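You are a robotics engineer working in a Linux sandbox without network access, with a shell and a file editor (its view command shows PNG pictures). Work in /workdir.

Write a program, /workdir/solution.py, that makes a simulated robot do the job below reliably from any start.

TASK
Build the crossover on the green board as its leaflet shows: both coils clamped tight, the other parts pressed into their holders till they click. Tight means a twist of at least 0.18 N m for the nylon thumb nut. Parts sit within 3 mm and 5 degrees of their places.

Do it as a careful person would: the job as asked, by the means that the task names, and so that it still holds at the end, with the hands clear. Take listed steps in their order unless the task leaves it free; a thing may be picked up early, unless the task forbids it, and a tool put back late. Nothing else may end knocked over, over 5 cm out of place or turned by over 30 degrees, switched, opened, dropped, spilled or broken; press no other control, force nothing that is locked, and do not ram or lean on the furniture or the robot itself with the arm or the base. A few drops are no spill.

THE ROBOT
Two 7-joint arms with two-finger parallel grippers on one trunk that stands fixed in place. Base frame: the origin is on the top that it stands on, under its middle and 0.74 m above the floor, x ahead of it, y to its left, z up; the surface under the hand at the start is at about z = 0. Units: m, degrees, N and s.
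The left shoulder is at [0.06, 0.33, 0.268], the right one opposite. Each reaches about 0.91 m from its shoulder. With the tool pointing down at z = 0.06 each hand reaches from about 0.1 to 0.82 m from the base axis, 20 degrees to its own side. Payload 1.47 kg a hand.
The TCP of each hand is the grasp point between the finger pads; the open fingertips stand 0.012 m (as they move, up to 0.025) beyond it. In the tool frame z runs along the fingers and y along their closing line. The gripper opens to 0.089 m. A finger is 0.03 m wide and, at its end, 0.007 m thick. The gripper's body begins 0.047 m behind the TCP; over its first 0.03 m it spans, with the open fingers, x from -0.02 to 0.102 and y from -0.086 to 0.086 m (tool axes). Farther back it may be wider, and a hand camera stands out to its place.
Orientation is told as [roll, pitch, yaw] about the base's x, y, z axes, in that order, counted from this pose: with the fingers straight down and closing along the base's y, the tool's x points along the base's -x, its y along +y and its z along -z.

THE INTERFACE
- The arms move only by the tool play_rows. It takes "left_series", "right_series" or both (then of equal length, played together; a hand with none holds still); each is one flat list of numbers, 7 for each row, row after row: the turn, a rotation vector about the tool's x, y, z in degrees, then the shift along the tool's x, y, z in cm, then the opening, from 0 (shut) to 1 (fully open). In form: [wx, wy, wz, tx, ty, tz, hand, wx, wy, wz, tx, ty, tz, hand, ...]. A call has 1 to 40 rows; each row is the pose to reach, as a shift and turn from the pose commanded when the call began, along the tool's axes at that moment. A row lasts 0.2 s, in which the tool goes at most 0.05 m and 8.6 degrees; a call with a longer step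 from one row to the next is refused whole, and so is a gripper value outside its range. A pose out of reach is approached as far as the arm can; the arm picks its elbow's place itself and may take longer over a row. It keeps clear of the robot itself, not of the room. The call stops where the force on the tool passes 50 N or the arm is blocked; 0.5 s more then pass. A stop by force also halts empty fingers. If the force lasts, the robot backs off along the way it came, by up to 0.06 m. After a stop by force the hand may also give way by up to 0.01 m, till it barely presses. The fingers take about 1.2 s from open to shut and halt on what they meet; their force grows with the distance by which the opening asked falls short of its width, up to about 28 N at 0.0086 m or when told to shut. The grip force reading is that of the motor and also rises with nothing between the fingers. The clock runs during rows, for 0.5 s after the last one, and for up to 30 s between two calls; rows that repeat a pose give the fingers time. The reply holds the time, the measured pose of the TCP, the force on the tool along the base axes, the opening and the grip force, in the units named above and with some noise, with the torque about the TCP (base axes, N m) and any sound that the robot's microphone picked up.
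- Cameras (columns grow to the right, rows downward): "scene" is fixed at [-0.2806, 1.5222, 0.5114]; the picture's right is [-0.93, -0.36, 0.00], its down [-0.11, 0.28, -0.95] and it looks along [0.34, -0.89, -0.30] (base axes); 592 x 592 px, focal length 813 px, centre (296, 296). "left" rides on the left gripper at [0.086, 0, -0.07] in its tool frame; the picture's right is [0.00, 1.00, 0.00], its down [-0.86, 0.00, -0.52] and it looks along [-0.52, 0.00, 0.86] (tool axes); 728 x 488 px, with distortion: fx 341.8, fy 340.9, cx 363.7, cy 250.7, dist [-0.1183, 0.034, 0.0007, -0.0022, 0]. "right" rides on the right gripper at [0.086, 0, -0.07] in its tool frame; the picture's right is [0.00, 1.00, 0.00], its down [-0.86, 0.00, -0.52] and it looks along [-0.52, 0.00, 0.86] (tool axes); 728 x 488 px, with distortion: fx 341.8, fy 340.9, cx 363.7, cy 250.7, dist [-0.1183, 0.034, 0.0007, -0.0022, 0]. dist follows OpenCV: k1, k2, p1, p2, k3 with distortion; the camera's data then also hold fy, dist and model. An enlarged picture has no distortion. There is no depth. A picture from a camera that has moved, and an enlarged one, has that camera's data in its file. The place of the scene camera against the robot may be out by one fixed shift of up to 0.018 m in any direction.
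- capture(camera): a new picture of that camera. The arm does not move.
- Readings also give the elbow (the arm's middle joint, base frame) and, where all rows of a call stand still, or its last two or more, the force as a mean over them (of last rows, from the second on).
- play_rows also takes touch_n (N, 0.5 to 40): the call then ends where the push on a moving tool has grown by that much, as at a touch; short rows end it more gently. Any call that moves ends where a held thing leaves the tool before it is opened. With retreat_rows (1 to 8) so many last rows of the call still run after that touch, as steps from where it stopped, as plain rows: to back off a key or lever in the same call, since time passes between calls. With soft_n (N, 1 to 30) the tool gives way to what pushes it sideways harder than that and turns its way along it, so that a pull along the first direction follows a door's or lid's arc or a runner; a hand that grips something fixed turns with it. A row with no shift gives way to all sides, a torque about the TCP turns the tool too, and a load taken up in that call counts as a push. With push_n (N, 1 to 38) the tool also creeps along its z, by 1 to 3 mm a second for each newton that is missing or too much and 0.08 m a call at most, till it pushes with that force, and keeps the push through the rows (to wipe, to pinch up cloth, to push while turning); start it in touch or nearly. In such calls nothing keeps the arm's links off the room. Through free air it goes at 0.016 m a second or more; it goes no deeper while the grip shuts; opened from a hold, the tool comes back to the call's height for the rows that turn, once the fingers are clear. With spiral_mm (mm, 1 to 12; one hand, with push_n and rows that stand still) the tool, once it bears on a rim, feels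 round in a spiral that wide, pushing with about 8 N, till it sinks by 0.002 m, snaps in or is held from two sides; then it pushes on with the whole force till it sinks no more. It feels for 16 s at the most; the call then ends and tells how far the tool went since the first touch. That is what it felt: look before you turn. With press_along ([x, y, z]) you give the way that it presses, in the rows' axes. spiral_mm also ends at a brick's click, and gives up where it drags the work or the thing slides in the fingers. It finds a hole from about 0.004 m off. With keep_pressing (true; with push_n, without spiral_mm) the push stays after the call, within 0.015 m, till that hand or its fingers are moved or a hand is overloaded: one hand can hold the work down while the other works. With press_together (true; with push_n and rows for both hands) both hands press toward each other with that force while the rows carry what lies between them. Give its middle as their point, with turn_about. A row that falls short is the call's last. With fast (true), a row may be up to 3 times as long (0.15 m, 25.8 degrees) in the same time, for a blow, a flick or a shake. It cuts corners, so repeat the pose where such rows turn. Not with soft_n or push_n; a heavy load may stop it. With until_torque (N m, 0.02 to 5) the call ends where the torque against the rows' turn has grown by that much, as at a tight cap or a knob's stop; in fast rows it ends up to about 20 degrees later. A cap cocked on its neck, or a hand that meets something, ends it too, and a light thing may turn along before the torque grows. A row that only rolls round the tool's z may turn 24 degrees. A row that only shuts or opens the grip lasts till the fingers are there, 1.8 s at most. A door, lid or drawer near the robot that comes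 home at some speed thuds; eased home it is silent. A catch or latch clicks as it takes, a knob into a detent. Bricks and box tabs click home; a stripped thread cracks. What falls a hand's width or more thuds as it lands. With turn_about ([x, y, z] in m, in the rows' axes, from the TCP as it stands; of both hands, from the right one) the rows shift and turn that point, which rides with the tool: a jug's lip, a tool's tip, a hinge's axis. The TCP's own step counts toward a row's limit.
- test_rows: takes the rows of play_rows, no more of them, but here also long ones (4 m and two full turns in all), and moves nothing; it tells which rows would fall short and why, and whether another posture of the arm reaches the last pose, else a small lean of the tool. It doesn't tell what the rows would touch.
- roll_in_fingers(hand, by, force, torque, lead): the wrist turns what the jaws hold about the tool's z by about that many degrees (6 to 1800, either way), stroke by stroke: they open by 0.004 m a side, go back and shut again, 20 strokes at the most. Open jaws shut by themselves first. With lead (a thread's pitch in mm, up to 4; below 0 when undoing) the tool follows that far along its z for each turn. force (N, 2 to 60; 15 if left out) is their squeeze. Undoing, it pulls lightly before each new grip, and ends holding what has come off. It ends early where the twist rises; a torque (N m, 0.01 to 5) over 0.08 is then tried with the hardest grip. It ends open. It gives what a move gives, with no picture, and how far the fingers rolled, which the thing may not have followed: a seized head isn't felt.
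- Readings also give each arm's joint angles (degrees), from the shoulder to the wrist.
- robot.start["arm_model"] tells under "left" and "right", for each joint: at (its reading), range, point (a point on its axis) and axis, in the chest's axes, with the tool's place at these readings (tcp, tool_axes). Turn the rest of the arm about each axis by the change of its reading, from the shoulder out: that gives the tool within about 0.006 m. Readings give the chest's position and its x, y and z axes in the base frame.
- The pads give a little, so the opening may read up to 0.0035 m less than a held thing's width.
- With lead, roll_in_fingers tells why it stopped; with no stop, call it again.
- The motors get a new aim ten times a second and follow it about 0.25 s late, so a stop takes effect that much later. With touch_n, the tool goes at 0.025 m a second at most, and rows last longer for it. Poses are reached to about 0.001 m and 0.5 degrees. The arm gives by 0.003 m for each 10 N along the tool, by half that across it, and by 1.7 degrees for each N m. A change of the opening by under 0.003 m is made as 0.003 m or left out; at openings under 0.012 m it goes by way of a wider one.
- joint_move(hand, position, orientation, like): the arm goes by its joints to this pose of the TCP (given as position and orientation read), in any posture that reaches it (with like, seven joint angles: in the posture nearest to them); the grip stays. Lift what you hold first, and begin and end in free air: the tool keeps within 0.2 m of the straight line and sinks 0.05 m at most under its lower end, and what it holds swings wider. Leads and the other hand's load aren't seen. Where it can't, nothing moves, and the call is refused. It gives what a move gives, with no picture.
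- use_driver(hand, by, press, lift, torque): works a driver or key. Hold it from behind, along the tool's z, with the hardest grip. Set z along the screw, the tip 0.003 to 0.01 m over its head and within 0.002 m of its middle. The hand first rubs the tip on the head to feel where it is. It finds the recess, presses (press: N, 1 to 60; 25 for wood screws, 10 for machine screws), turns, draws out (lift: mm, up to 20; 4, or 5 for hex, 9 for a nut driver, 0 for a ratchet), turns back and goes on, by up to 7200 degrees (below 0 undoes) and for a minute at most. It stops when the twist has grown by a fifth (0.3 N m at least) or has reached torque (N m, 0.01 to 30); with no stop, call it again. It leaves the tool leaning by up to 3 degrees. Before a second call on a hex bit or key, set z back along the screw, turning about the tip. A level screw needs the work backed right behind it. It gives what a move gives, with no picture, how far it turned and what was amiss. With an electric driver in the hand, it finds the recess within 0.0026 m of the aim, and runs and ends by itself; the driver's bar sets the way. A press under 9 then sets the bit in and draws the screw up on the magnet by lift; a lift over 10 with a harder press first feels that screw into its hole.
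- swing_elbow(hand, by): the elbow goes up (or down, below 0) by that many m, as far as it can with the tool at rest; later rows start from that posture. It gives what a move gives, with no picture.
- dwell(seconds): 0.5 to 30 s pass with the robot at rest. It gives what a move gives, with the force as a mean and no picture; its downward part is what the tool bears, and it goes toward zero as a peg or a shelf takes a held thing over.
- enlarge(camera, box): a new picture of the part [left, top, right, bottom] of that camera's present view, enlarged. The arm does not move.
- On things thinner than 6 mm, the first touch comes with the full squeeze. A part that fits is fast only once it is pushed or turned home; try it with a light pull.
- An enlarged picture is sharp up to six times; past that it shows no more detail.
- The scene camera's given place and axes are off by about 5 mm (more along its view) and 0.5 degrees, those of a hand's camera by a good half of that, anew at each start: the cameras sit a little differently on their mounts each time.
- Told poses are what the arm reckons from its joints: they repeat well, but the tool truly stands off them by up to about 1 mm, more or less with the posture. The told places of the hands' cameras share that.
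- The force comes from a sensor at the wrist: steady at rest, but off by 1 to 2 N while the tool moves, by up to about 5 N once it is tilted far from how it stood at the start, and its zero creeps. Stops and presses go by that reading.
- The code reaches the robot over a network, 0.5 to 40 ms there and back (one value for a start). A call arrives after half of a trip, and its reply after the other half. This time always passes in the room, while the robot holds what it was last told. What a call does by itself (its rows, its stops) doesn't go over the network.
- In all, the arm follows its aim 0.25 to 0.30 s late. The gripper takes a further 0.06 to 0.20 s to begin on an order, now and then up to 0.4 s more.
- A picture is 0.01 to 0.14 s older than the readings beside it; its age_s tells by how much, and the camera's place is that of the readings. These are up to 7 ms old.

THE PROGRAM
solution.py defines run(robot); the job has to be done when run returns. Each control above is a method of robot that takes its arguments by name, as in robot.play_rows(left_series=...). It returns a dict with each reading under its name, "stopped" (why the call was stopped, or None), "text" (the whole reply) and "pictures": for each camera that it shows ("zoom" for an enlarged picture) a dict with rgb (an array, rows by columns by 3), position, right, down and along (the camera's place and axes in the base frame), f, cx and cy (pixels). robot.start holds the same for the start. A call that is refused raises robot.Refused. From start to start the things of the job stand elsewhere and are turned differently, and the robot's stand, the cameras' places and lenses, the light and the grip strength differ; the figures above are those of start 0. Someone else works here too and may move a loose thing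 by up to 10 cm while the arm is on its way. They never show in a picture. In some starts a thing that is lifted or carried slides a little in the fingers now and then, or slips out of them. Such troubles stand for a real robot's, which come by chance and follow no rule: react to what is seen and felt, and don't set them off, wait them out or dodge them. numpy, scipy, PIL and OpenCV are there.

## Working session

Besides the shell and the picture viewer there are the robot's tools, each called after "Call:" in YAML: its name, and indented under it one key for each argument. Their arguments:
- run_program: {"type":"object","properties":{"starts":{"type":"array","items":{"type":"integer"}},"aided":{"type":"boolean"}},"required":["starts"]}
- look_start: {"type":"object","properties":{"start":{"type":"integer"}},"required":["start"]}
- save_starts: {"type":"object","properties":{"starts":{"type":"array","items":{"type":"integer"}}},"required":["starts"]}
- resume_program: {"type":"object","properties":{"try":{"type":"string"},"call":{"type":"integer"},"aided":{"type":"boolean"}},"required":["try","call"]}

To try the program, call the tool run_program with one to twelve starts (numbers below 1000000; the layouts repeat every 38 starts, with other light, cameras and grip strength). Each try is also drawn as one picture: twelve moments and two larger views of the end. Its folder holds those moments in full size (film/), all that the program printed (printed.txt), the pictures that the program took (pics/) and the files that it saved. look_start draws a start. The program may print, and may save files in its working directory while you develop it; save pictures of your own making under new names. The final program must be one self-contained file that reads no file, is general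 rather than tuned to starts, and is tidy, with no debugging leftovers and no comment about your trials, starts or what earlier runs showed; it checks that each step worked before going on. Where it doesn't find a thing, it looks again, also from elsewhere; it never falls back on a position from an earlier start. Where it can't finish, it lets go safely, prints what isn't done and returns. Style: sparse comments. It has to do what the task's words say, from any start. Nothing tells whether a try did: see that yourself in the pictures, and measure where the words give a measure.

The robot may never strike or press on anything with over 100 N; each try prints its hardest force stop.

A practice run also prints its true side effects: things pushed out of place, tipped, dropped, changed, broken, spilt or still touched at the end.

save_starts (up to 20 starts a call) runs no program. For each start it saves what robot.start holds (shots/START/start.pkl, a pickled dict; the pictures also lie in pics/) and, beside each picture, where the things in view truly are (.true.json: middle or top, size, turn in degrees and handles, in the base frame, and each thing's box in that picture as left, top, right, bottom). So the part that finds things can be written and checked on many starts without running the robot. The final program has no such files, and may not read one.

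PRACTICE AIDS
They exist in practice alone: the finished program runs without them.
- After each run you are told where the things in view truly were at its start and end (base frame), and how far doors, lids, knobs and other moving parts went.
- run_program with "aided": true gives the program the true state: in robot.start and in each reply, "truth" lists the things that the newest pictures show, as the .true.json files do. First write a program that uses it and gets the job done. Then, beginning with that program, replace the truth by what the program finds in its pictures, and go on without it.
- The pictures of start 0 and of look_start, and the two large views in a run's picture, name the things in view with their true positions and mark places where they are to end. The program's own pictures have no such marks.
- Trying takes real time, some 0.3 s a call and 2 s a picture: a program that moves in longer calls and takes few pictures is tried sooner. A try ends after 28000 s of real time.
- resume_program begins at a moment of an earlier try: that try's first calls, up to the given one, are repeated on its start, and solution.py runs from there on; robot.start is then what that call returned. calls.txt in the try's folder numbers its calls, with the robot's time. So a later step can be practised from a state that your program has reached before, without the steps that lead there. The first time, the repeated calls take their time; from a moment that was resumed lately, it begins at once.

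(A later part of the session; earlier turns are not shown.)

Call:
run_program:
  starts: [38,39,40,41,42,43,44,45,46,47,48,49]
  aided: true

```text
start 38: the program ran to its end; ended at 32 s after 19 calls; force stops 0; side effects: none; picture: runs/012_start38/film.png
truly, at the start (base frame, m): large coil middle [0.379, 0.571, 0.014], turned -75.0 degrees; small coil middle [0.304, 0.025, 0.01], turned 157.0 degrees; nylon thumb nut middle [0.383, 0.209, 0.008], turned -150.0 degrees; nylon thumb nut middle [0.093, 0.57, 0.008], turned 161.0 degrees; ceramic resistor middle [0.194, 0.613, 0.007], turned -113.0 degrees; ceramic resistor middle [0.242, -0.095, 0.006], turned -6.0 degrees; terminal plug middle [0.446, -0.103, 0.007], turned 143.0 degrees; terminal plug middle [0.321, 0.452, 0.007], turned -58.0 degrees; film capacitor middle [-0.039, 0.103, 0.011], turned 139.0 degrees; film capacitor middle [0.4, 0.119, 0.008], turned 94.0 degrees; round capacitor middle [0.027, 0.163, 0.015], turned 19.0 degrees; crossover leaflet middle [0.536, 0.193, 0.133], turned -88.0 degrees; crossover board middle [0.25, 0.22, 0.035], turned -90.0 degrees; felt pad middle [0.335, -0.19, 0.01], turned 90.0 degrees; felt pad middle [0.415, -0.245, 0.01], turned 90.0 degrees; window brace middle [0.241, -0.235, 0.047], turned -90.0 degrees
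truly, at the end (base frame, m): large coil middle [0.379, 0.571, 0.014], turned -75.0 degrees; small coil middle [0.304, 0.025, 0.01], turned 157.0 degrees; nylon thumb nut middle [0.383, 0.209, 0.008], turned -150.0 degrees; ceramic resistor middle [0.194, 0.613, 0.007], turned -113.0 degrees; ceramic resistor middle [0.242, -0.095, 0.006], turned -6.0 degrees; terminal plug middle [0.446, -0.103, 0.007], turned 143.0 degrees; terminal plug middle [0.321, 0.452, 0.007], turned -58.0 degrees; film capacitor middle [-0.039, 0.103, 0.011], turned 139.0 degrees; film capacitor middle [0.4, 0.119, 0.008], turned 94.0 degrees; round capacitor middle [0.027, 0.163, 0.015], turned 19.0 degrees; round capacitor middle [0.246, 0.421, 0.011], turned 140.0 degrees; crossover board middle [0.25, 0.22, 0.035], turned -90.0 degrees; crossover leaflet middle [0.536, 0.193, 0.133], turned -88.0 degrees; small speaker cabinet middle [0.23, -0.51, 0.05], turned -90.0 degrees; small baffle middle [0.4, -0.51, 0.028], turned -90.0 degrees; cone driver middle [0.185, -0.745, 0.023], turned 90.0 degrees
no view left 0.3 0.2 0
no view left 0.28 0.3 -90
no view left 0.44 0.25 180
no view left 0.22 0.1 180
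no view left 0.44 0.58 180
no view left 0.2 0.6 180
no view left 0.28 0.45 90
no view right 0.3 0.2 0
no view right 0.28 0.3 -90
no view right 0.44 0.25 180
no view right 0.22 0.1 180
no view right 0.44 0.58 180
no view right 0.2 0.6 180
no view right 0.28 0.45 90
11 things, cpu 2

start 39: the program ran to its end; ended at 31 s after 19 calls; force stops 0; side effects: none; picture: runs/012_start39/film.png
truly, at the start (base frame, m): large coil middle [0.412, 0.196, 0.014], turned 63.0 degrees; small coil middle [0.344, -0.303, 0.01], turned 62.0 degrees; nylon thumb nut middle [0.331, -0.232, 0.008], turned 147.0 degrees; nylon thumb nut middle [0.226, 0.364, 0.008], turned -178.0 degrees; ceramic resistor middle [0.429, 0.269, 0.007], turned -169.0 degrees; ceramic resistor middle [0.4, -0.224, 0.006], turned 98.0 degrees; terminal plug middle [0.081, -0.203, 0.007], turned -161.0 degrees; terminal plug middle [0.282, 0.272, 0.007], turned 173.0 degrees; film capacitor middle [0.478, -0.236, 0.011], turned 94.0 degrees; film capacitor middle [0.137, -0.124, 0.008], turned -15.0 degrees; round capacitor middle [0.215, -0.24, 0.015], turned -35.0 degrees; round capacitor middle [0.193, 0.223, 0.011], turned 7.0 degrees; crossover board middle [0.3, -0.03, 0.035], turned -90.0 degrees; crossover leaflet middle [0.601, 0.062, 0.133], turned -98.0 degrees; felt pad middle [0.385, -0.44, 0.01], turned 90.0 degrees; window brace middle [0.291, -0.485, 0.047], turned -90.0 degrees
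truly, at the end (base frame, m): small coil middle [0.344, -0.303, 0.01], turned 62.0 degrees; nylon thumb nut middle [0.331, -0.232, 0.008], turned 147.0 degrees; ceramic resistor middle [0.4, -0.224, 0.006], turned 98.0 degrees; terminal plug middle [0.081, -0.203, 0.007], turned -161.0 degrees; terminal plug middle [0.282, 0.272, 0.007], turned 173.0 degrees; film capacitor middle [0.478, -0.236, 0.011], turned 94.0 degrees; film capacitor middle [0.137, -0.124, 0.008], turned -15.0 degrees; round capacitor middle [0.215, -0.24, 0.015], turned -35.0 degrees; round capacitor middle [0.193, 0.223, 0.011], turned 7.0 degrees; crossover board middle [0.3, -0.03, 0.035], turned -90.0 degrees; crossover leaflet middle [0.601, 0.062, 0.133], turned -98.0 degrees; window brace middle [0.239, -0.485, 0.047], turned -90.0 degrees; window brace middle [0.291, -0.485, 0.047], turned -90.0 degrees; brace rack middle [0.265, -0.485, 0.014], turned -90.0 degrees; felt pad middle [0.38, -0.535, 0.01], turned 90.0 degrees; small speaker cabinet middle [0.28, -0.76, 0.05], turned -90.0 degrees
no view left 0.3 0.2 0
no view left 0.28 0.3 -90
no view left 0.44 0.25 180
no view left 0.22 0.1 180
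no view left 0.44 0.58 180
no view left 0.2 0.6 180
no view left 0.28 0.45 90
no view right 0.3 0.2 0
no view right 0.28 0.3 -90
no view right 0.44 0.25 180
no view right 0.22 0.1 180
no view right 0.44 0.58 180
no view right 0.2 0.6 180
no view right 0.28 0.45 90
12 things, cpu 2

start 40: the program ran to its end; ended at 30 s after 19 calls; force stops 0; side effects: none; picture: runs/012_start40/film.png
truly, at the start (base frame, m): large coil middle [0.173, 0.248, 0.014], turned -115.0 degrees; small coil middle [0.348, -0.448, 0.01], turned -163.0 degrees; nylon thumb nut middle [0.27, -0.362, 0.008], turned -73.0 degrees; nylon thumb nut middle [0.283, 0.063, 0.008], turned 100.0 degrees; ceramic resistor middle [0.456, 0.059, 0.007], turned -177.0 degrees; ceramic resistor middle [0.434, -0.226, 0.006], turned 89.0 degrees; terminal plug middle [0.181, -0.338, 0.007], turned 46.0 degrees; terminal plug middle [0.43, -0.047, 0.007], turned -56.0 degrees; film capacitor middle [0.466, -0.355, 0.011], turned 54.0 degrees; film capacitor middle [0.109, 0.024, 0.008], turned -124.0 degrees; round capacitor middle [0.468, 0.132, 0.011], turned -111.0 degrees; crossover leaflet middle [0.621, -0.194, 0.133], turned -88.0 degrees; crossover board middle [0.3, -0.13, 0.035], turned -90.0 degrees; felt pad middle [0.385, -0.54, 0.01], turned 90.0 degrees; window brace middle [0.291, -0.585, 0.047], turned -90.0 degrees
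truly, at the end (base frame, m): large coil middle [0.173, 0.248, 0.014], turned -115.0 degrees; small coil middle [0.348, -0.448, 0.01], turned -163.0 degrees; nylon thumb nut middle [0.27, -0.362, 0.008], turned -73.0 degrees; nylon thumb nut middle [0.283, 0.063, 0.008], turned 100.0 degrees; ceramic resistor middle [0.456, 0.059, 0.007], turned -177.0 degrees; ceramic resistor middle [0.434, -0.226, 0.006], turned 89.0 degrees; terminal plug middle [0.181, -0.338, 0.007], turned 46.0 degrees; terminal plug middle [0.43, -0.047, 0.007], turned -56.0 degrees; film capacitor middle [0.466, -0.355, 0.011], turned 54.0 degrees; film capacitor middle [0.109, 0.024, 0.008], turned -124.0 degrees; round capacitor middle [0.19, -0.441, 0.015], turned 77.0 degrees; round capacitor middle [0.468, 0.132, 0.011], turned -111.0 degrees; crossover board middle [0.3, -0.13, 0.035], turned -90.0 degrees; crossover leaflet middle [0.621, -0.194, 0.133], turned -88.0 degrees; window brace middle [0.239, -0.585, 0.047], turned -90.0 degrees; window brace middle [0.291, -0.585, 0.047], turned -90.0 degrees
no view left 0.3 0.2 0
no view left 0.28 0.3 -90
no view left 0.44 0.25 180
no view left 0.22 0.1 180
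no view left 0.44 0.58 180
no view left 0.2 0.6 180
no view left 0.28 0.45 90
no view right 0.3 0.2 0
no view right 0.28 0.3 -90
no view right 0.44 0.25 180
no view right 0.22 0.1 180
no view right 0.44 0.58 180
no view right 0.2 0.6 180
no view right 0.28 0.45 90
11 things, cpu 2

start 41: the program ran to its end; ended at 28 s after 19 calls; force stops 0; side effects: none; picture: runs/012_start41/film.png
truly, at the start (base frame, m): large coil middle [0.361, 0.154, 0.014], turned 71.0 degrees; small coil middle [0.371, -0.432, 0.01], turned 152.0 degrees; nylon thumb nut middle [0.237, -0.022, 0.008], turned 112.0 degrees; ceramic resistor middle [0.474, 0.124, 0.007], turned 57.0 degrees; ceramic resistor middle [0.156, -0.229, 0.006], turned -166.0 degrees; terminal plug middle [0.414, -0.242, 0.007], turned 92.0 degrees; terminal plug middle [0.353, -0.026, 0.007], turned -8.0 degrees; film capacitor middle [0.202, -0.432, 0.011], turned -44.0 degrees; film capacitor middle [0.345, 0.029, 0.008], turned -46.0 degrees; round capacitor middle [0.297, -0.506, 0.015], turned -6.0 degrees; round capacitor middle [0.435, 0.022, 0.011], turned 122.0 degrees; crossover leaflet middle [0.598, -0.262, 0.133], turned -96.0 degrees; crossover board middle [0.3, -0.23, 0.035], turned -90.0 degrees
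truly, at the end (base frame, m): large coil middle [0.361, 0.154, 0.014], turned 71.0 degrees; small coil middle [0.371, -0.432, 0.01], turned 152.0 degrees; nylon thumb nut middle [0.05, -0.418, 0.008], turned -163.0 degrees; nylon thumb nut middle [0.237, -0.022, 0.008], turned 112.0 degrees; ceramic resistor middle [0.474, 0.124, 0.007], turned 57.0 degrees; ceramic resistor middle [0.156, -0.229, 0.006], turned -166.0 degrees; terminal plug middle [0.414, -0.242, 0.007], turned 92.0 degrees; terminal plug middle [0.353, -0.026, 0.007], turned -8.0 degrees; film capacitor middle [0.202, -0.432, 0.011], turned -44.0 degrees; film capacitor middle [0.345, 0.029, 0.008], turned -46.0 degrees; round capacitor middle [0.297, -0.506, 0.015], turned -6.0 degrees; round capacitor middle [0.435, 0.022, 0.011], turned 122.0 degrees; crossover board middle [0.3, -0.23, 0.035], turned -90.0 degrees; crossover leaflet middle [0.598, -0.262, 0.133], turned -96.0 degrees; window brace middle [0.239, -0.685, 0.047], turned -90.0 degrees; window brace middle [0.291, -0.685, 0.047], turned -90.0 degrees
no view left 0.3 0.2 0
no view left 0.28 0.3 -90
no view left 0.44 0.25 180
no view left 0.22 0.1 180
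no view left 0.44 0.58 180
no view left 0.2 0.6 180
no view left 0.28 0.45 90
no view right 0.3 0.2 0
no view right 0.28 0.3 -90
no view right 0.44 0.25 180
no view right 0.22 0.1 180
no view right 0.44 0.58 180
no view right 0.2 0.6 180
no view right 0.28 0.45 90
11 things, cpu 2

start 42: the program ran to its end; ended at 29 s after 19 calls; force stops 0; side effects: none; picture: runs/012_start42/film.png
truly, at the start (base frame, m): large coil middle [0.264, 0.195, 0.014], turned 175.0 degrees; small coil middle [0.427, -0.251, 0.01], turned -167.0 degrees; nylon thumb nut middle [0.306, -0.263, 0.008], turned -23.0 degrees; nylon thumb nut middle [0.419, -0.013, 0.008], turned -167.0 degrees; ceramic resistor middle [0.149, 0.182, 0.007], turned -41.0 degrees; ceramic resistor middle [0.245, -0.349, 0.006], turned -81.0 degrees; terminal plug middle [0.365, -0.273, 0.007], turned -115.0 degrees; terminal plug middle [0.251, 0.282, 0.007], turned 34.0 degrees; film capacitor middle [0.135, -0.21, 0.011], turned 85.0 degrees; film capacitor middle [0.116, -0.017, 0.008], turned 19.0 degrees; round capacitor middle [0.175, -0.098, 0.015], turned -30.0 degrees; round capacitor middle [0.404, 0.219, 0.011], turned -31.0 degrees; crossover leaflet middle [0.583, 0.065, 0.133], turned -99.0 degrees; crossover board middle [0.3, -0.03, 0.035], turned -90.0 degrees; felt pad middle [0.385, -0.44, 0.01], turned 90.0 degrees; window brace middle [0.291, -0.485, 0.047], turned -90.0 degrees
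truly, at the end (base frame, m): large coil middle [0.264, 0.195, 0.014], turned 175.0 degrees; small coil middle [0.427, -0.251, 0.01], turned -167.0 degrees; nylon thumb nut middle [0.306, -0.263, 0.008], turned -23.0 degrees; nylon thumb nut middle [0.419, -0.013, 0.008], turned -167.0 degrees; ceramic resistor middle [0.149, 0.182, 0.007], turned -41.0 degrees; ceramic resistor middle [0.245, -0.349, 0.006], turned -81.0 degrees; terminal plug middle [0.365, -0.273, 0.007], turned -115.0 degrees; terminal plug middle [0.251, 0.282, 0.007], turned 34.0 degrees; film capacitor middle [0.135, -0.21, 0.011], turned 85.0 degrees; film capacitor middle [0.116, -0.017, 0.008], turned 19.0 degrees; round capacitor middle [0.175, -0.098, 0.015], turned -30.0 degrees; crossover board middle [0.3, -0.03, 0.035], turned -90.0 degrees; crossover leaflet middle [0.583, 0.065, 0.133], turned -99.0 degrees; window brace middle [0.239, -0.485, 0.047], turned -90.0 degrees; window brace middle [0.291, -0.485, 0.047], turned -90.0 degrees; brace rack middle [0.265, -0.485, 0.014], turned -90.0 degrees
no view left 0.3 0.2 0
no view left 0.28 0.3 -90
no view left 0.44 0.25 180
no view left 0.22 0.1 180
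no view left 0.44 0.58 180
no view left 0.2 0.6 180
no view left 0.28 0.45 90
no view right 0.3 0.2 0
no view right 0.28 0.3 -90
no view right 0.44 0.25 180
no view right 0.22 0.1 180
no view right 0.44 0.58 180
no view right 0.2 0.6 180
no view right 0.28 0.45 90
12 things, cpu 2

start 43: the program ran to its end; ended at 30 s after 19 calls; force stops 0; side effects: none; picture: runs/012_start43/film.png
truly, at the start (base frame, m): large coil middle [0.5, 0.151, 0.014], turned -100.0 degrees; small coil middle [0.427, -0.329, 0.01], turned -84.0 degrees; nylon thumb nut middle [0.405, -0.459, 0.008], turned -34.0 degrees; nylon thumb nut middle [0.21, 0.21, 0.008], turned -162.0 degrees; ceramic resistor middle [0.314, 0.305, 0.007], turned -67.0 degrees; ceramic resistor middle [0.206, -0.4, 0.006], turned 114.0 degrees; terminal plug middle [0.422, -0.106, 0.007], turned 82.0 degrees; terminal plug middle [0.369, 0.044, 0.007], turned -114.0 degrees; film capacitor middle [0.347, -0.373, 0.011], turned 131.0 degrees; film capacitor middle [0.082, -0.108, 0.008], turned -92.0 degrees; round capacitor middle [0.424, -0.185, 0.015], turned -15.0 degrees; round capacitor middle [0.19, 0.078, 0.011], turned 74.0 degrees; crossover board middle [0.3, -0.13, 0.035], turned -90.0 degrees; crossover leaflet middle [0.587, -0.261, 0.133], turned -88.0 degrees
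truly, at the end (base frame, m): small coil middle [0.427, -0.329, 0.01], turned -84.0 degrees; nylon thumb nut middle [0.405, -0.459, 0.008], turned -34.0 degrees; ceramic resistor middle [0.206, -0.4, 0.006], turned 114.0 degrees; terminal plug middle [0.422, -0.106, 0.007], turned 82.0 degrees; terminal plug middle [0.369, 0.044, 0.007], turned -114.0 degrees; film capacitor middle [0.347, -0.373, 0.011], turned 131.0 degrees; film capacitor middle [0.082, -0.108, 0.008], turned -92.0 degrees; round capacitor middle [0.424, -0.185, 0.015], turned -15.0 degrees; round capacitor middle [0.19, 0.078, 0.011], turned 74.0 degrees; crossover board middle [0.3, -0.13, 0.035], turned -90.0 degrees; crossover leaflet middle [0.587, -0.261, 0.133], turned -88.0 degrees; window brace middle [0.239, -0.585, 0.047], turned -90.0 degrees; window brace middle [0.291, -0.585, 0.047], turned -90.0 degrees; brace rack middle [0.265, -0.585, 0.014], turned -90.0 degrees; felt pad middle [0.385, -0.54, 0.01], turned 90.0 degrees; felt pad middle [0.38, -0.635, 0.01], turned 90.0 degrees
no view left 0.3 0.2 0
no view left 0.28 0.3 -90
no view left 0.44 0.25 180
no view left 0.22 0.1 180
no view left 0.44 0.58 180
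no view left 0.2 0.6 180
no view left 0.28 0.45 90
no view right 0.3 0.2 0
no view right 0.28 0.3 -90
no view right 0.44 0.25 180
no view right 0.22 0.1 180
no view right 0.44 0.58 180
no view right 0.2 0.6 180
no view right 0.28 0.45 90
12 things, cpu 2

start 44: the program ran to its end; ended at 31 s after 19 calls; force stops 0; side effects: none; picture: runs/012_start44/film.png
truly, at the start (base frame, m): large coil middle [0.43, 0.245, 0.014], turned -61.0 degrees; small coil middle [0.212, -0.316, 0.01], turned 28.0 degrees; nylon thumb nut middle [0.186, -0.231, 0.008], turned 142.0 degrees; nylon thumb nut middle [0.291, 0.323, 0.008], turned -44.0 degrees; ceramic resistor middle [0.258, 0.203, 0.007], turned -80.0 degrees; ceramic resistor middle [0.431, -0.078, 0.006], turned -54.0 degrees; terminal plug middle [0.436, -0.184, 0.007], turned -50.0 degrees; terminal plug middle [0.09, 0.036, 0.007], turned 18.0 degrees; film capacitor middle [0.086, -0.036, 0.011], turned -24.0 degrees; film capacitor middle [0.143, -0.129, 0.008], turned -91.0 degrees; round capacitor middle [0.426, 0.036, 0.015], turned 96.0 degrees; round capacitor middle [0.072, 0.217, 0.011], turned 3.0 degrees; crossover board middle [0.3, -0.03, 0.035], turned -90.0 degrees; crossover leaflet middle [0.615, -0.119, 0.133], turned -94.0 degrees
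truly, at the end (base frame, m): small coil middle [0.212, -0.316, 0.01], turned 28.0 degrees; nylon thumb nut middle [0.186, -0.231, 0.008], turned 142.0 degrees; nylon thumb nut middle [0.291, 0.323, 0.008], turned -44.0 degrees; ceramic resistor middle [0.258, 0.203, 0.007], turned -80.0 degrees; ceramic resistor middle [0.431, -0.078, 0.006], turned -54.0 degrees; terminal plug middle [0.436, -0.184, 0.007], turned -50.0 degrees; terminal plug middle [0.09, 0.036, 0.007], turned 18.0 degrees; film capacitor middle [0.086, -0.036, 0.011], turned -24.0 degrees; film capacitor middle [0.143, -0.129, 0.008], turned -91.0 degrees; round capacitor middle [0.426, 0.036, 0.015], turned 96.0 degrees; round capacitor middle [0.072, 0.217, 0.011], turned 3.0 degrees; crossover board middle [0.3, -0.03, 0.035], turned -90.0 degrees; crossover leaflet middle [0.615, -0.119, 0.133], turned -94.0 degrees; window brace middle [0.239, -0.485, 0.047], turned -90.0 degrees; window brace middle [0.291, -0.485, 0.047], turned -90.0 degrees; brace rack middle [0.265, -0.485, 0.014], turned -90.0 degrees
no view left 0.3 0.2 0
no view left 0.28 0.3 -90
no view left 0.44 0.25 180
no view left 0.22 0.1 180
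no view left 0.44 0.58 180
no view left 0.2 0.6 180
no view left 0.28 0.45 90
no view right 0.3 0.2 0
no view right 0.28 0.3 -90
no view right 0.44 0.25 180
no view right 0.22 0.1 180
no view right 0.44 0.58 180
no view right 0.2 0.6 180
no view right 0.28 0.45 90
12 things, cpu 2

start 45: the program ran to its end; ended at 30 s after 19 calls; force stops 0; side effects: none; picture: runs/012_start45/film.png
truly, at the start (base frame, m): large coil middle [0.101, 0.065, 0.014], turned 145.0 degrees; small coil middle [0.213, -0.451, 0.01], turned 87.0 degrees; nylon thumb nut middle [0.331, -0.395, 0.008], turned -131.0 degrees; nylon thumb nut middle [0.349, 0.145, 0.008], turned -54.0 degrees; ceramic resistor middle [0.382, 0.066, 0.007], turned 131.0 degrees; ceramic resistor middle [0.456, -0.338, 0.006], turned 124.0 degrees; terminal plug middle [0.262, -0.386, 0.007], turned -95.0 degrees; terminal plug middle [0.293, 0.191, 0.007], turned -127.0 degrees; film capacitor middle [0.421, -0.199, 0.011], turned 75.0 degrees; film capacitor middle [0.323, 0.027, 0.008], turned -102.0 degrees; round capacitor middle [0.363, -0.463, 0.015], turned -86.0 degrees; round capacitor middle [0.265, 0.082, 0.011], turned 119.0 degrees; crossover board middle [0.3, -0.18, 0.035], turned -90.0 degrees; crossover leaflet middle [0.605, -0.122, 0.133], turned -89.0 degrees
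truly, at the end (base frame, m): large coil middle [0.101, 0.065, 0.014], turned 145.0 degrees; small coil middle [0.213, -0.451, 0.01], turned 87.0 degrees; nylon thumb nut middle [0.331, -0.395, 0.008], turned -131.0 degrees; terminal plug middle [0.262, -0.386, 0.007], turned -95.0 degrees; terminal plug middle [0.293, 0.191, 0.007], turned -127.0 degrees; film capacitor middle [0.421, -0.199, 0.011], turned 75.0 degrees; film capacitor middle [0.323, 0.027, 0.008], turned -102.0 degrees; round capacitor middle [0.363, -0.463, 0.015], turned -86.0 degrees; round capacitor middle [0.265, 0.082, 0.011], turned 119.0 degrees; crossover board middle [0.3, -0.18, 0.035], turned -90.0 degrees; crossover leaflet middle [0.605, -0.122, 0.133], turned -89.0 degrees; window brace middle [0.239, -0.635, 0.047], turned -90.0 degrees; window brace middle [0.291, -0.635, 0.047], turned -90.0 degrees; brace rack middle [0.265, -0.635, 0.014], turned -90.0 degrees; felt pad middle [0.385, -0.59, 0.01], turned 90.0 degrees; felt pad middle [0.38, -0.685, 0.01], turned 90.0 degrees
no view left 0.3 0.2 0
no view left 0.28 0.3 -90
no view left 0.44 0.25 180
no view left 0.22 0.1 180
no view left 0.44 0.58 180
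no view left 0.2 0.6 180
no view left 0.28 0.45 90
no view right 0.3 0.2 0
no view right 0.28 0.3 -90
no view right 0.44 0.25 180
no view right 0.22 0.1 180
no view right 0.44 0.58 180
no view right 0.2 0.6 180
no view right 0.28 0.45 90
12 things, cpu 2

start 46: the program ran to its end; ended at 30 s after 19 calls; force stops 0; side effects: none; picture: runs/012_start46/film.png
truly, at the start (base frame, m): large coil middle [0.309, 0.072, 0.014], turned -83.0 degrees; small coil middle [0.198, -0.308, 0.01], turned -71.0 degrees; nylon thumb nut middle [0.163, -0.224, 0.008], turned 41.0 degrees; nylon thumb nut middle [0.185, 0.217, 0.008], turned 1.0 degrees; ceramic resistor middle [0.472, 0.17, 0.007], turned 66.0 degrees; ceramic resistor middle [0.396, -0.396, 0.006], turned -175.0 degrees; terminal plug middle [0.433, -0.147, 0.007], turned -110.0 degrees; terminal plug middle [0.421, -0.058, 0.007], turned 153.0 degrees; film capacitor middle [0.279, -0.441, 0.011], turned -39.0 degrees; film capacitor middle [0.129, -0.11, 0.008], turned -118.0 degrees; round capacitor middle [0.434, -0.239, 0.015], turned -42.0 degrees; round capacitor middle [0.196, 0.069, 0.011], turned 123.0 degrees; crossover leaflet middle [0.597, -0.179, 0.133], turned -89.0 degrees; crossover board middle [0.3, -0.13, 0.035], turned -90.0 degrees; felt pad middle [0.385, -0.54, 0.01], turned 90.0 degrees; window brace middle [0.291, -0.585, 0.047], turned -90.0 degrees
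truly, at the end (base frame, m): small coil middle [0.198, -0.308, 0.01], turned -71.0 degrees; nylon thumb nut middle [0.163, -0.224, 0.008], turned 41.0 degrees; ceramic resistor middle [0.396, -0.396, 0.006], turned -175.0 degrees; terminal plug middle [0.433, -0.147, 0.007], turned -110.0 degrees; terminal plug middle [0.421, -0.058, 0.007], turned 153.0 degrees; film capacitor middle [0.279, -0.441, 0.011], turned -39.0 degrees; film capacitor middle [0.129, -0.11, 0.008], turned -118.0 degrees; round capacitor middle [0.434, -0.239, 0.015], turned -42.0 degrees; round capacitor middle [0.196, 0.069, 0.011], turned 123.0 degrees; crossover board middle [0.3, -0.13, 0.035], turned -90.0 degrees; crossover leaflet middle [0.597, -0.179, 0.133], turned -89.0 degrees; window brace middle [0.239, -0.585, 0.047], turned -90.0 degrees; window brace middle [0.291, -0.585, 0.047], turned -90.0 degrees; brace rack middle [0.265, -0.585, 0.014], turned -90.0 degrees; felt pad middle [0.385, -0.54, 0.01], turned 90.0 degrees; felt pad middle [0.38, -0.635, 0.01], turned 90.0 degrees
no view left 0.3 0.2 0
no view left 0.28 0.3 -90
no view left 0.44 0.25 180
no view left 0.22 0.1 180
no view left 0.44 0.58 180
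no view left 0.2 0.6 180
no view left 0.28 0.45 90
no view right 0.3 0.2 0
no view right 0.28 0.3 -90
no view right 0.44 0.25 180
no view right 0.22 0.1 180
no view right 0.44 0.58 180
no view right 0.2 0.6 180
no view right 0.28 0.45 90
12 things, cpu 2

start 47: the program ran to its end; ended at 30 s after 19 calls; force stops 0; side effects: none; picture: runs/012_start47/film.png
truly, at the start (base frame, m): large coil middle [0.394, 0.599, 0.014], turned 107.0 degrees; small coil middle [0.301, 0.187, 0.01], turned -3.0 degrees; nylon thumb nut middle [0.015, 0.203, 0.008], turned -38.0 degrees; nylon thumb nut middle [0.549, 0.584, 0.008], turned -20.0 degrees; ceramic resistor middle [0.278, 0.678, 0.007], turned -177.0 degrees; ceramic resistor middle [0.235, 0.174, 0.006], turned -57.0 degrees; terminal plug middle [0.094, 0.055, 0.007], turned -118.0 degrees; terminal plug middle [0.274, 0.563, 0.007], turned -58.0 degrees; film capacitor middle [0.443, 0.301, 0.011], turned 38.0 degrees; film capacitor middle [0.379, 0.809, 0.008], turned 106.0 degrees; round capacitor middle [0.433, 0.117, 0.015], turned -170.0 degrees; round capacitor middle [0.429, 0.471, 0.011], turned 124.0 degrees; crossover board middle [0.3, 0.37, 0.035], turned -90.0 degrees; window brace middle [0.291, -0.085, 0.047], turned -90.0 degrees; felt pad middle [0.385, -0.04, 0.01], turned 90.0 degrees; window brace middle [0.239, -0.085, 0.047], turned -90.0 degrees
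truly, at the end (base frame, m): large coil middle [0.394, 0.599, 0.014], turned 107.0 degrees; small coil middle [0.301, 0.187, 0.01], turned -3.0 degrees; nylon thumb nut middle [0.015, 0.203, 0.008], turned -38.0 degrees; nylon thumb nut middle [0.549, 0.584, 0.008], turned -20.0 degrees; ceramic resistor middle [0.278, 0.678, 0.007], turned -177.0 degrees; ceramic resistor middle [0.235, 0.174, 0.006], turned -57.0 degrees; terminal plug middle [0.274, 0.563, 0.007], turned -58.0 degrees; film capacitor middle [0.443, 0.301, 0.011], turned 38.0 degrees; film capacitor middle [0.379, 0.809, 0.008], turned 106.0 degrees; round capacitor middle [0.433, 0.117, 0.015], turned -170.0 degrees; round capacitor middle [0.429, 0.471, 0.011], turned 124.0 degrees; crossover board middle [0.3, 0.37, 0.035], turned -90.0 degrees; crossover leaflet middle [0.607, 0.309, 0.133], turned -97.0 degrees; cone driver middle [0.235, -0.595, 0.023], turned 90.0 degrees; brass thumb screw middle [0.398, -0.6, 0.024], turned 90.0 degrees; small speaker cabinet middle [0.28, -0.36, 0.05], turned -90.0 degrees
no view left 0.3 0.2 0
no view left 0.28 0.3 -90
no view left 0.44 0.25 180
no view left 0.22 0.1 180
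no view left 0.44 0.58 180
no view left 0.2 0.6 180
no view left 0.28 0.45 90
no view right 0.3 0.2 0
no view right 0.28 0.3 -90
no view right 0.44 0.25 180
no view right 0.22 0.1 180
no view right 0.44 0.58 180
no view right 0.2 0.6 180
no view right 0.28 0.45 90
12 things, cpu 2

start 48: the program ran to its end; ended at 29 s after 19 calls; force stops 0; side effects: none; picture: runs/012_start48/film.png
truly, at the start (base frame, m): large coil middle [0.116, 0.182, 0.014], turned -160.0 degrees; small coil middle [0.399, -0.242, 0.01], turned 175.0 degrees; nylon thumb nut middle [0.221, -0.284, 0.008], turned -55.0 degrees; nylon thumb nut middle [0.099, 0.103, 0.008], turned 109.0 degrees; ceramic resistor middle [0.287, 0.238, 0.007], turned 45.0 degrees; ceramic resistor middle [0.413, -0.335, 0.006], turned -102.0 degrees; terminal plug middle [0.234, -0.397, 0.007], turned -171.0 degrees; terminal plug middle [0.504, 0.257, 0.007], turned -75.0 degrees; film capacitor middle [0.302, -0.289, 0.011], turned 44.0 degrees; film capacitor middle [0.485, 0.157, 0.008], turned 119.0 degrees; round capacitor middle [0.223, -0.229, 0.015], turned 83.0 degrees; round capacitor middle [0.196, 0.198, 0.011], turned -3.0 degrees; crossover leaflet middle [0.588, -0.116, 0.133], turned -87.0 degrees; crossover board middle [0.3, -0.03, 0.035], turned -90.0 degrees; felt pad middle [0.385, -0.44, 0.01], turned 90.0 degrees; window brace middle [0.291, -0.485, 0.047], turned -90.0 degrees
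truly, at the end (base frame, m): large coil middle [0.116, 0.182, 0.014], turned -160.0 degrees; small coil middle [0.399, -0.242, 0.01], turned 175.0 degrees; nylon thumb nut middle [0.221, -0.284, 0.008], turned -55.0 degrees; nylon thumb nut middle [0.099, 0.103, 0.008], turned 109.0 degrees; ceramic resistor middle [0.287, 0.238, 0.007], turned 45.0 degrees; ceramic resistor middle [0.413, -0.335, 0.006], turned -102.0 degrees; terminal plug middle [0.234, -0.397, 0.007], turned -171.0 degrees; film capacitor middle [0.302, -0.289, 0.011], turned 44.0 degrees; round capacitor middle [0.223, -0.229, 0.015], turned 83.0 degrees; round capacitor middle [0.196, 0.198, 0.011], turned -3.0 degrees; crossover board middle [0.3, -0.03, 0.035], turned -90.0 degrees; crossover leaflet middle [0.588, -0.116, 0.133], turned -87.0 degrees; window brace middle [0.239, -0.485, 0.047], turned -90.0 degrees; window brace middle [0.291, -0.485, 0.047], turned -90.0 degrees; brace rack middle [0.265, -0.485, 0.014], turned -90.0 degrees; felt pad middle [0.38, -0.535, 0.01], turned 90.0 degrees
no view left 0.3 0.2 0
no view left 0.28 0.3 -90
no view left 0.44 0.25 180
no view left 0.22 0.1 180
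no view left 0.44 0.58 180
no view left 0.2 0.6 180
no view left 0.28 0.45 90
no view right 0.3 0.2 0
no view right 0.28 0.3 -90
no view right 0.44 0.25 180
no view right 0.22 0.1 180
no view right 0.44 0.58 180
no view right 0.2 0.6 180
no view right 0.28 0.45 90
12 things, cpu 2

start 49: the program ran to its end; ended at 29 s after 19 calls; force stops 0; side effects: none; picture: runs/012_start49/film.png
truly, at the start (base frame, m): large coil middle [0.11, 0.136, 0.014], turned 64.0 degrees; small coil middle [0.187, -0.375, 0.01], turned -65.0 degrees; nylon thumb nut middle [0.343, -0.23, 0.008], turned 14.0 degrees; nylon thumb nut middle [0.355, -0.124, 0.008], turned 87.0 degrees; ceramic resistor middle [0.245, 0.355, 0.007], turned 105.0 degrees; ceramic resistor middle [0.017, -0.25, 0.006], turned -140.0 degrees; terminal plug middle [0.282, -0.387, 0.007], turned 48.0 degrees; terminal plug middle [0.226, 0.238, 0.007], turned 76.0 degrees; film capacitor middle [0.061, -0.449, 0.011], turned 86.0 degrees; film capacitor middle [0.265, 0.143, 0.008], turned -151.0 degrees; round capacitor middle [0.046, -0.131, 0.015], turned -58.0 degrees; round capacitor middle [-0.024, 0.173, 0.011], turned 102.0 degrees; crossover leaflet middle [0.498, -0.064, 0.133], turned -93.0 degrees; felt pad middle [0.365, -0.545, 0.01], turned 90.0 degrees; felt pad middle [0.285, -0.49, 0.01], turned 90.0 degrees; crossover board middle [0.2, -0.08, 0.035], turned -90.0 degrees
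truly, at the end (base frame, m): large coil middle [0.11, 0.136, 0.014], turned 64.0 degrees; small coil middle [0.187, -0.375, 0.01], turned -65.0 degrees; nylon thumb nut middle [0.343, -0.23, 0.008], turned 14.0 degrees; nylon thumb nut middle [0.355, -0.124, 0.008], turned 87.0 degrees; ceramic resistor middle [0.245, 0.355, 0.007], turned 105.0 degrees; ceramic resistor middle [0.017, -0.25, 0.006], turned -140.0 degrees; terminal plug middle [0.282, -0.387, 0.007], turned 48.0 degrees; terminal plug middle [0.226, 0.238, 0.007], turned 76.0 degrees; film capacitor middle [0.061, -0.449, 0.011], turned 86.0 degrees; round capacitor middle [0.046, -0.131, 0.015], turned -58.0 degrees; round capacitor middle [-0.024, 0.173, 0.011], turned 102.0 degrees; crossover board middle [0.2, -0.08, 0.035], turned -90.0 degrees; crossover leaflet middle [0.498, -0.064, 0.133], turned -93.0 degrees; window brace middle [0.191, -0.535, 0.047], turned -90.0 degrees; window brace middle [0.139, -0.535, 0.047], turned -90.0 degrees; felt pad middle [0.28, -0.585, 0.01], turned 90.0 degrees
no view left 0.3 0.2 0
no view left 0.28 0.3 -90
no view left 0.44 0.25 180
no view left 0.22 0.1 180
no view left 0.44 0.58 180
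no view left 0.2 0.6 180
no view left 0.28 0.45 90
no view right 0.3 0.2 0
no view right 0.28 0.3 -90
no view right 0.44 0.25 180
no view right 0.22 0.1 180
no view right 0.44 0.58 180
no view right 0.2 0.6 180
no view right 0.28 0.45 90
12 things, cpu 2
```

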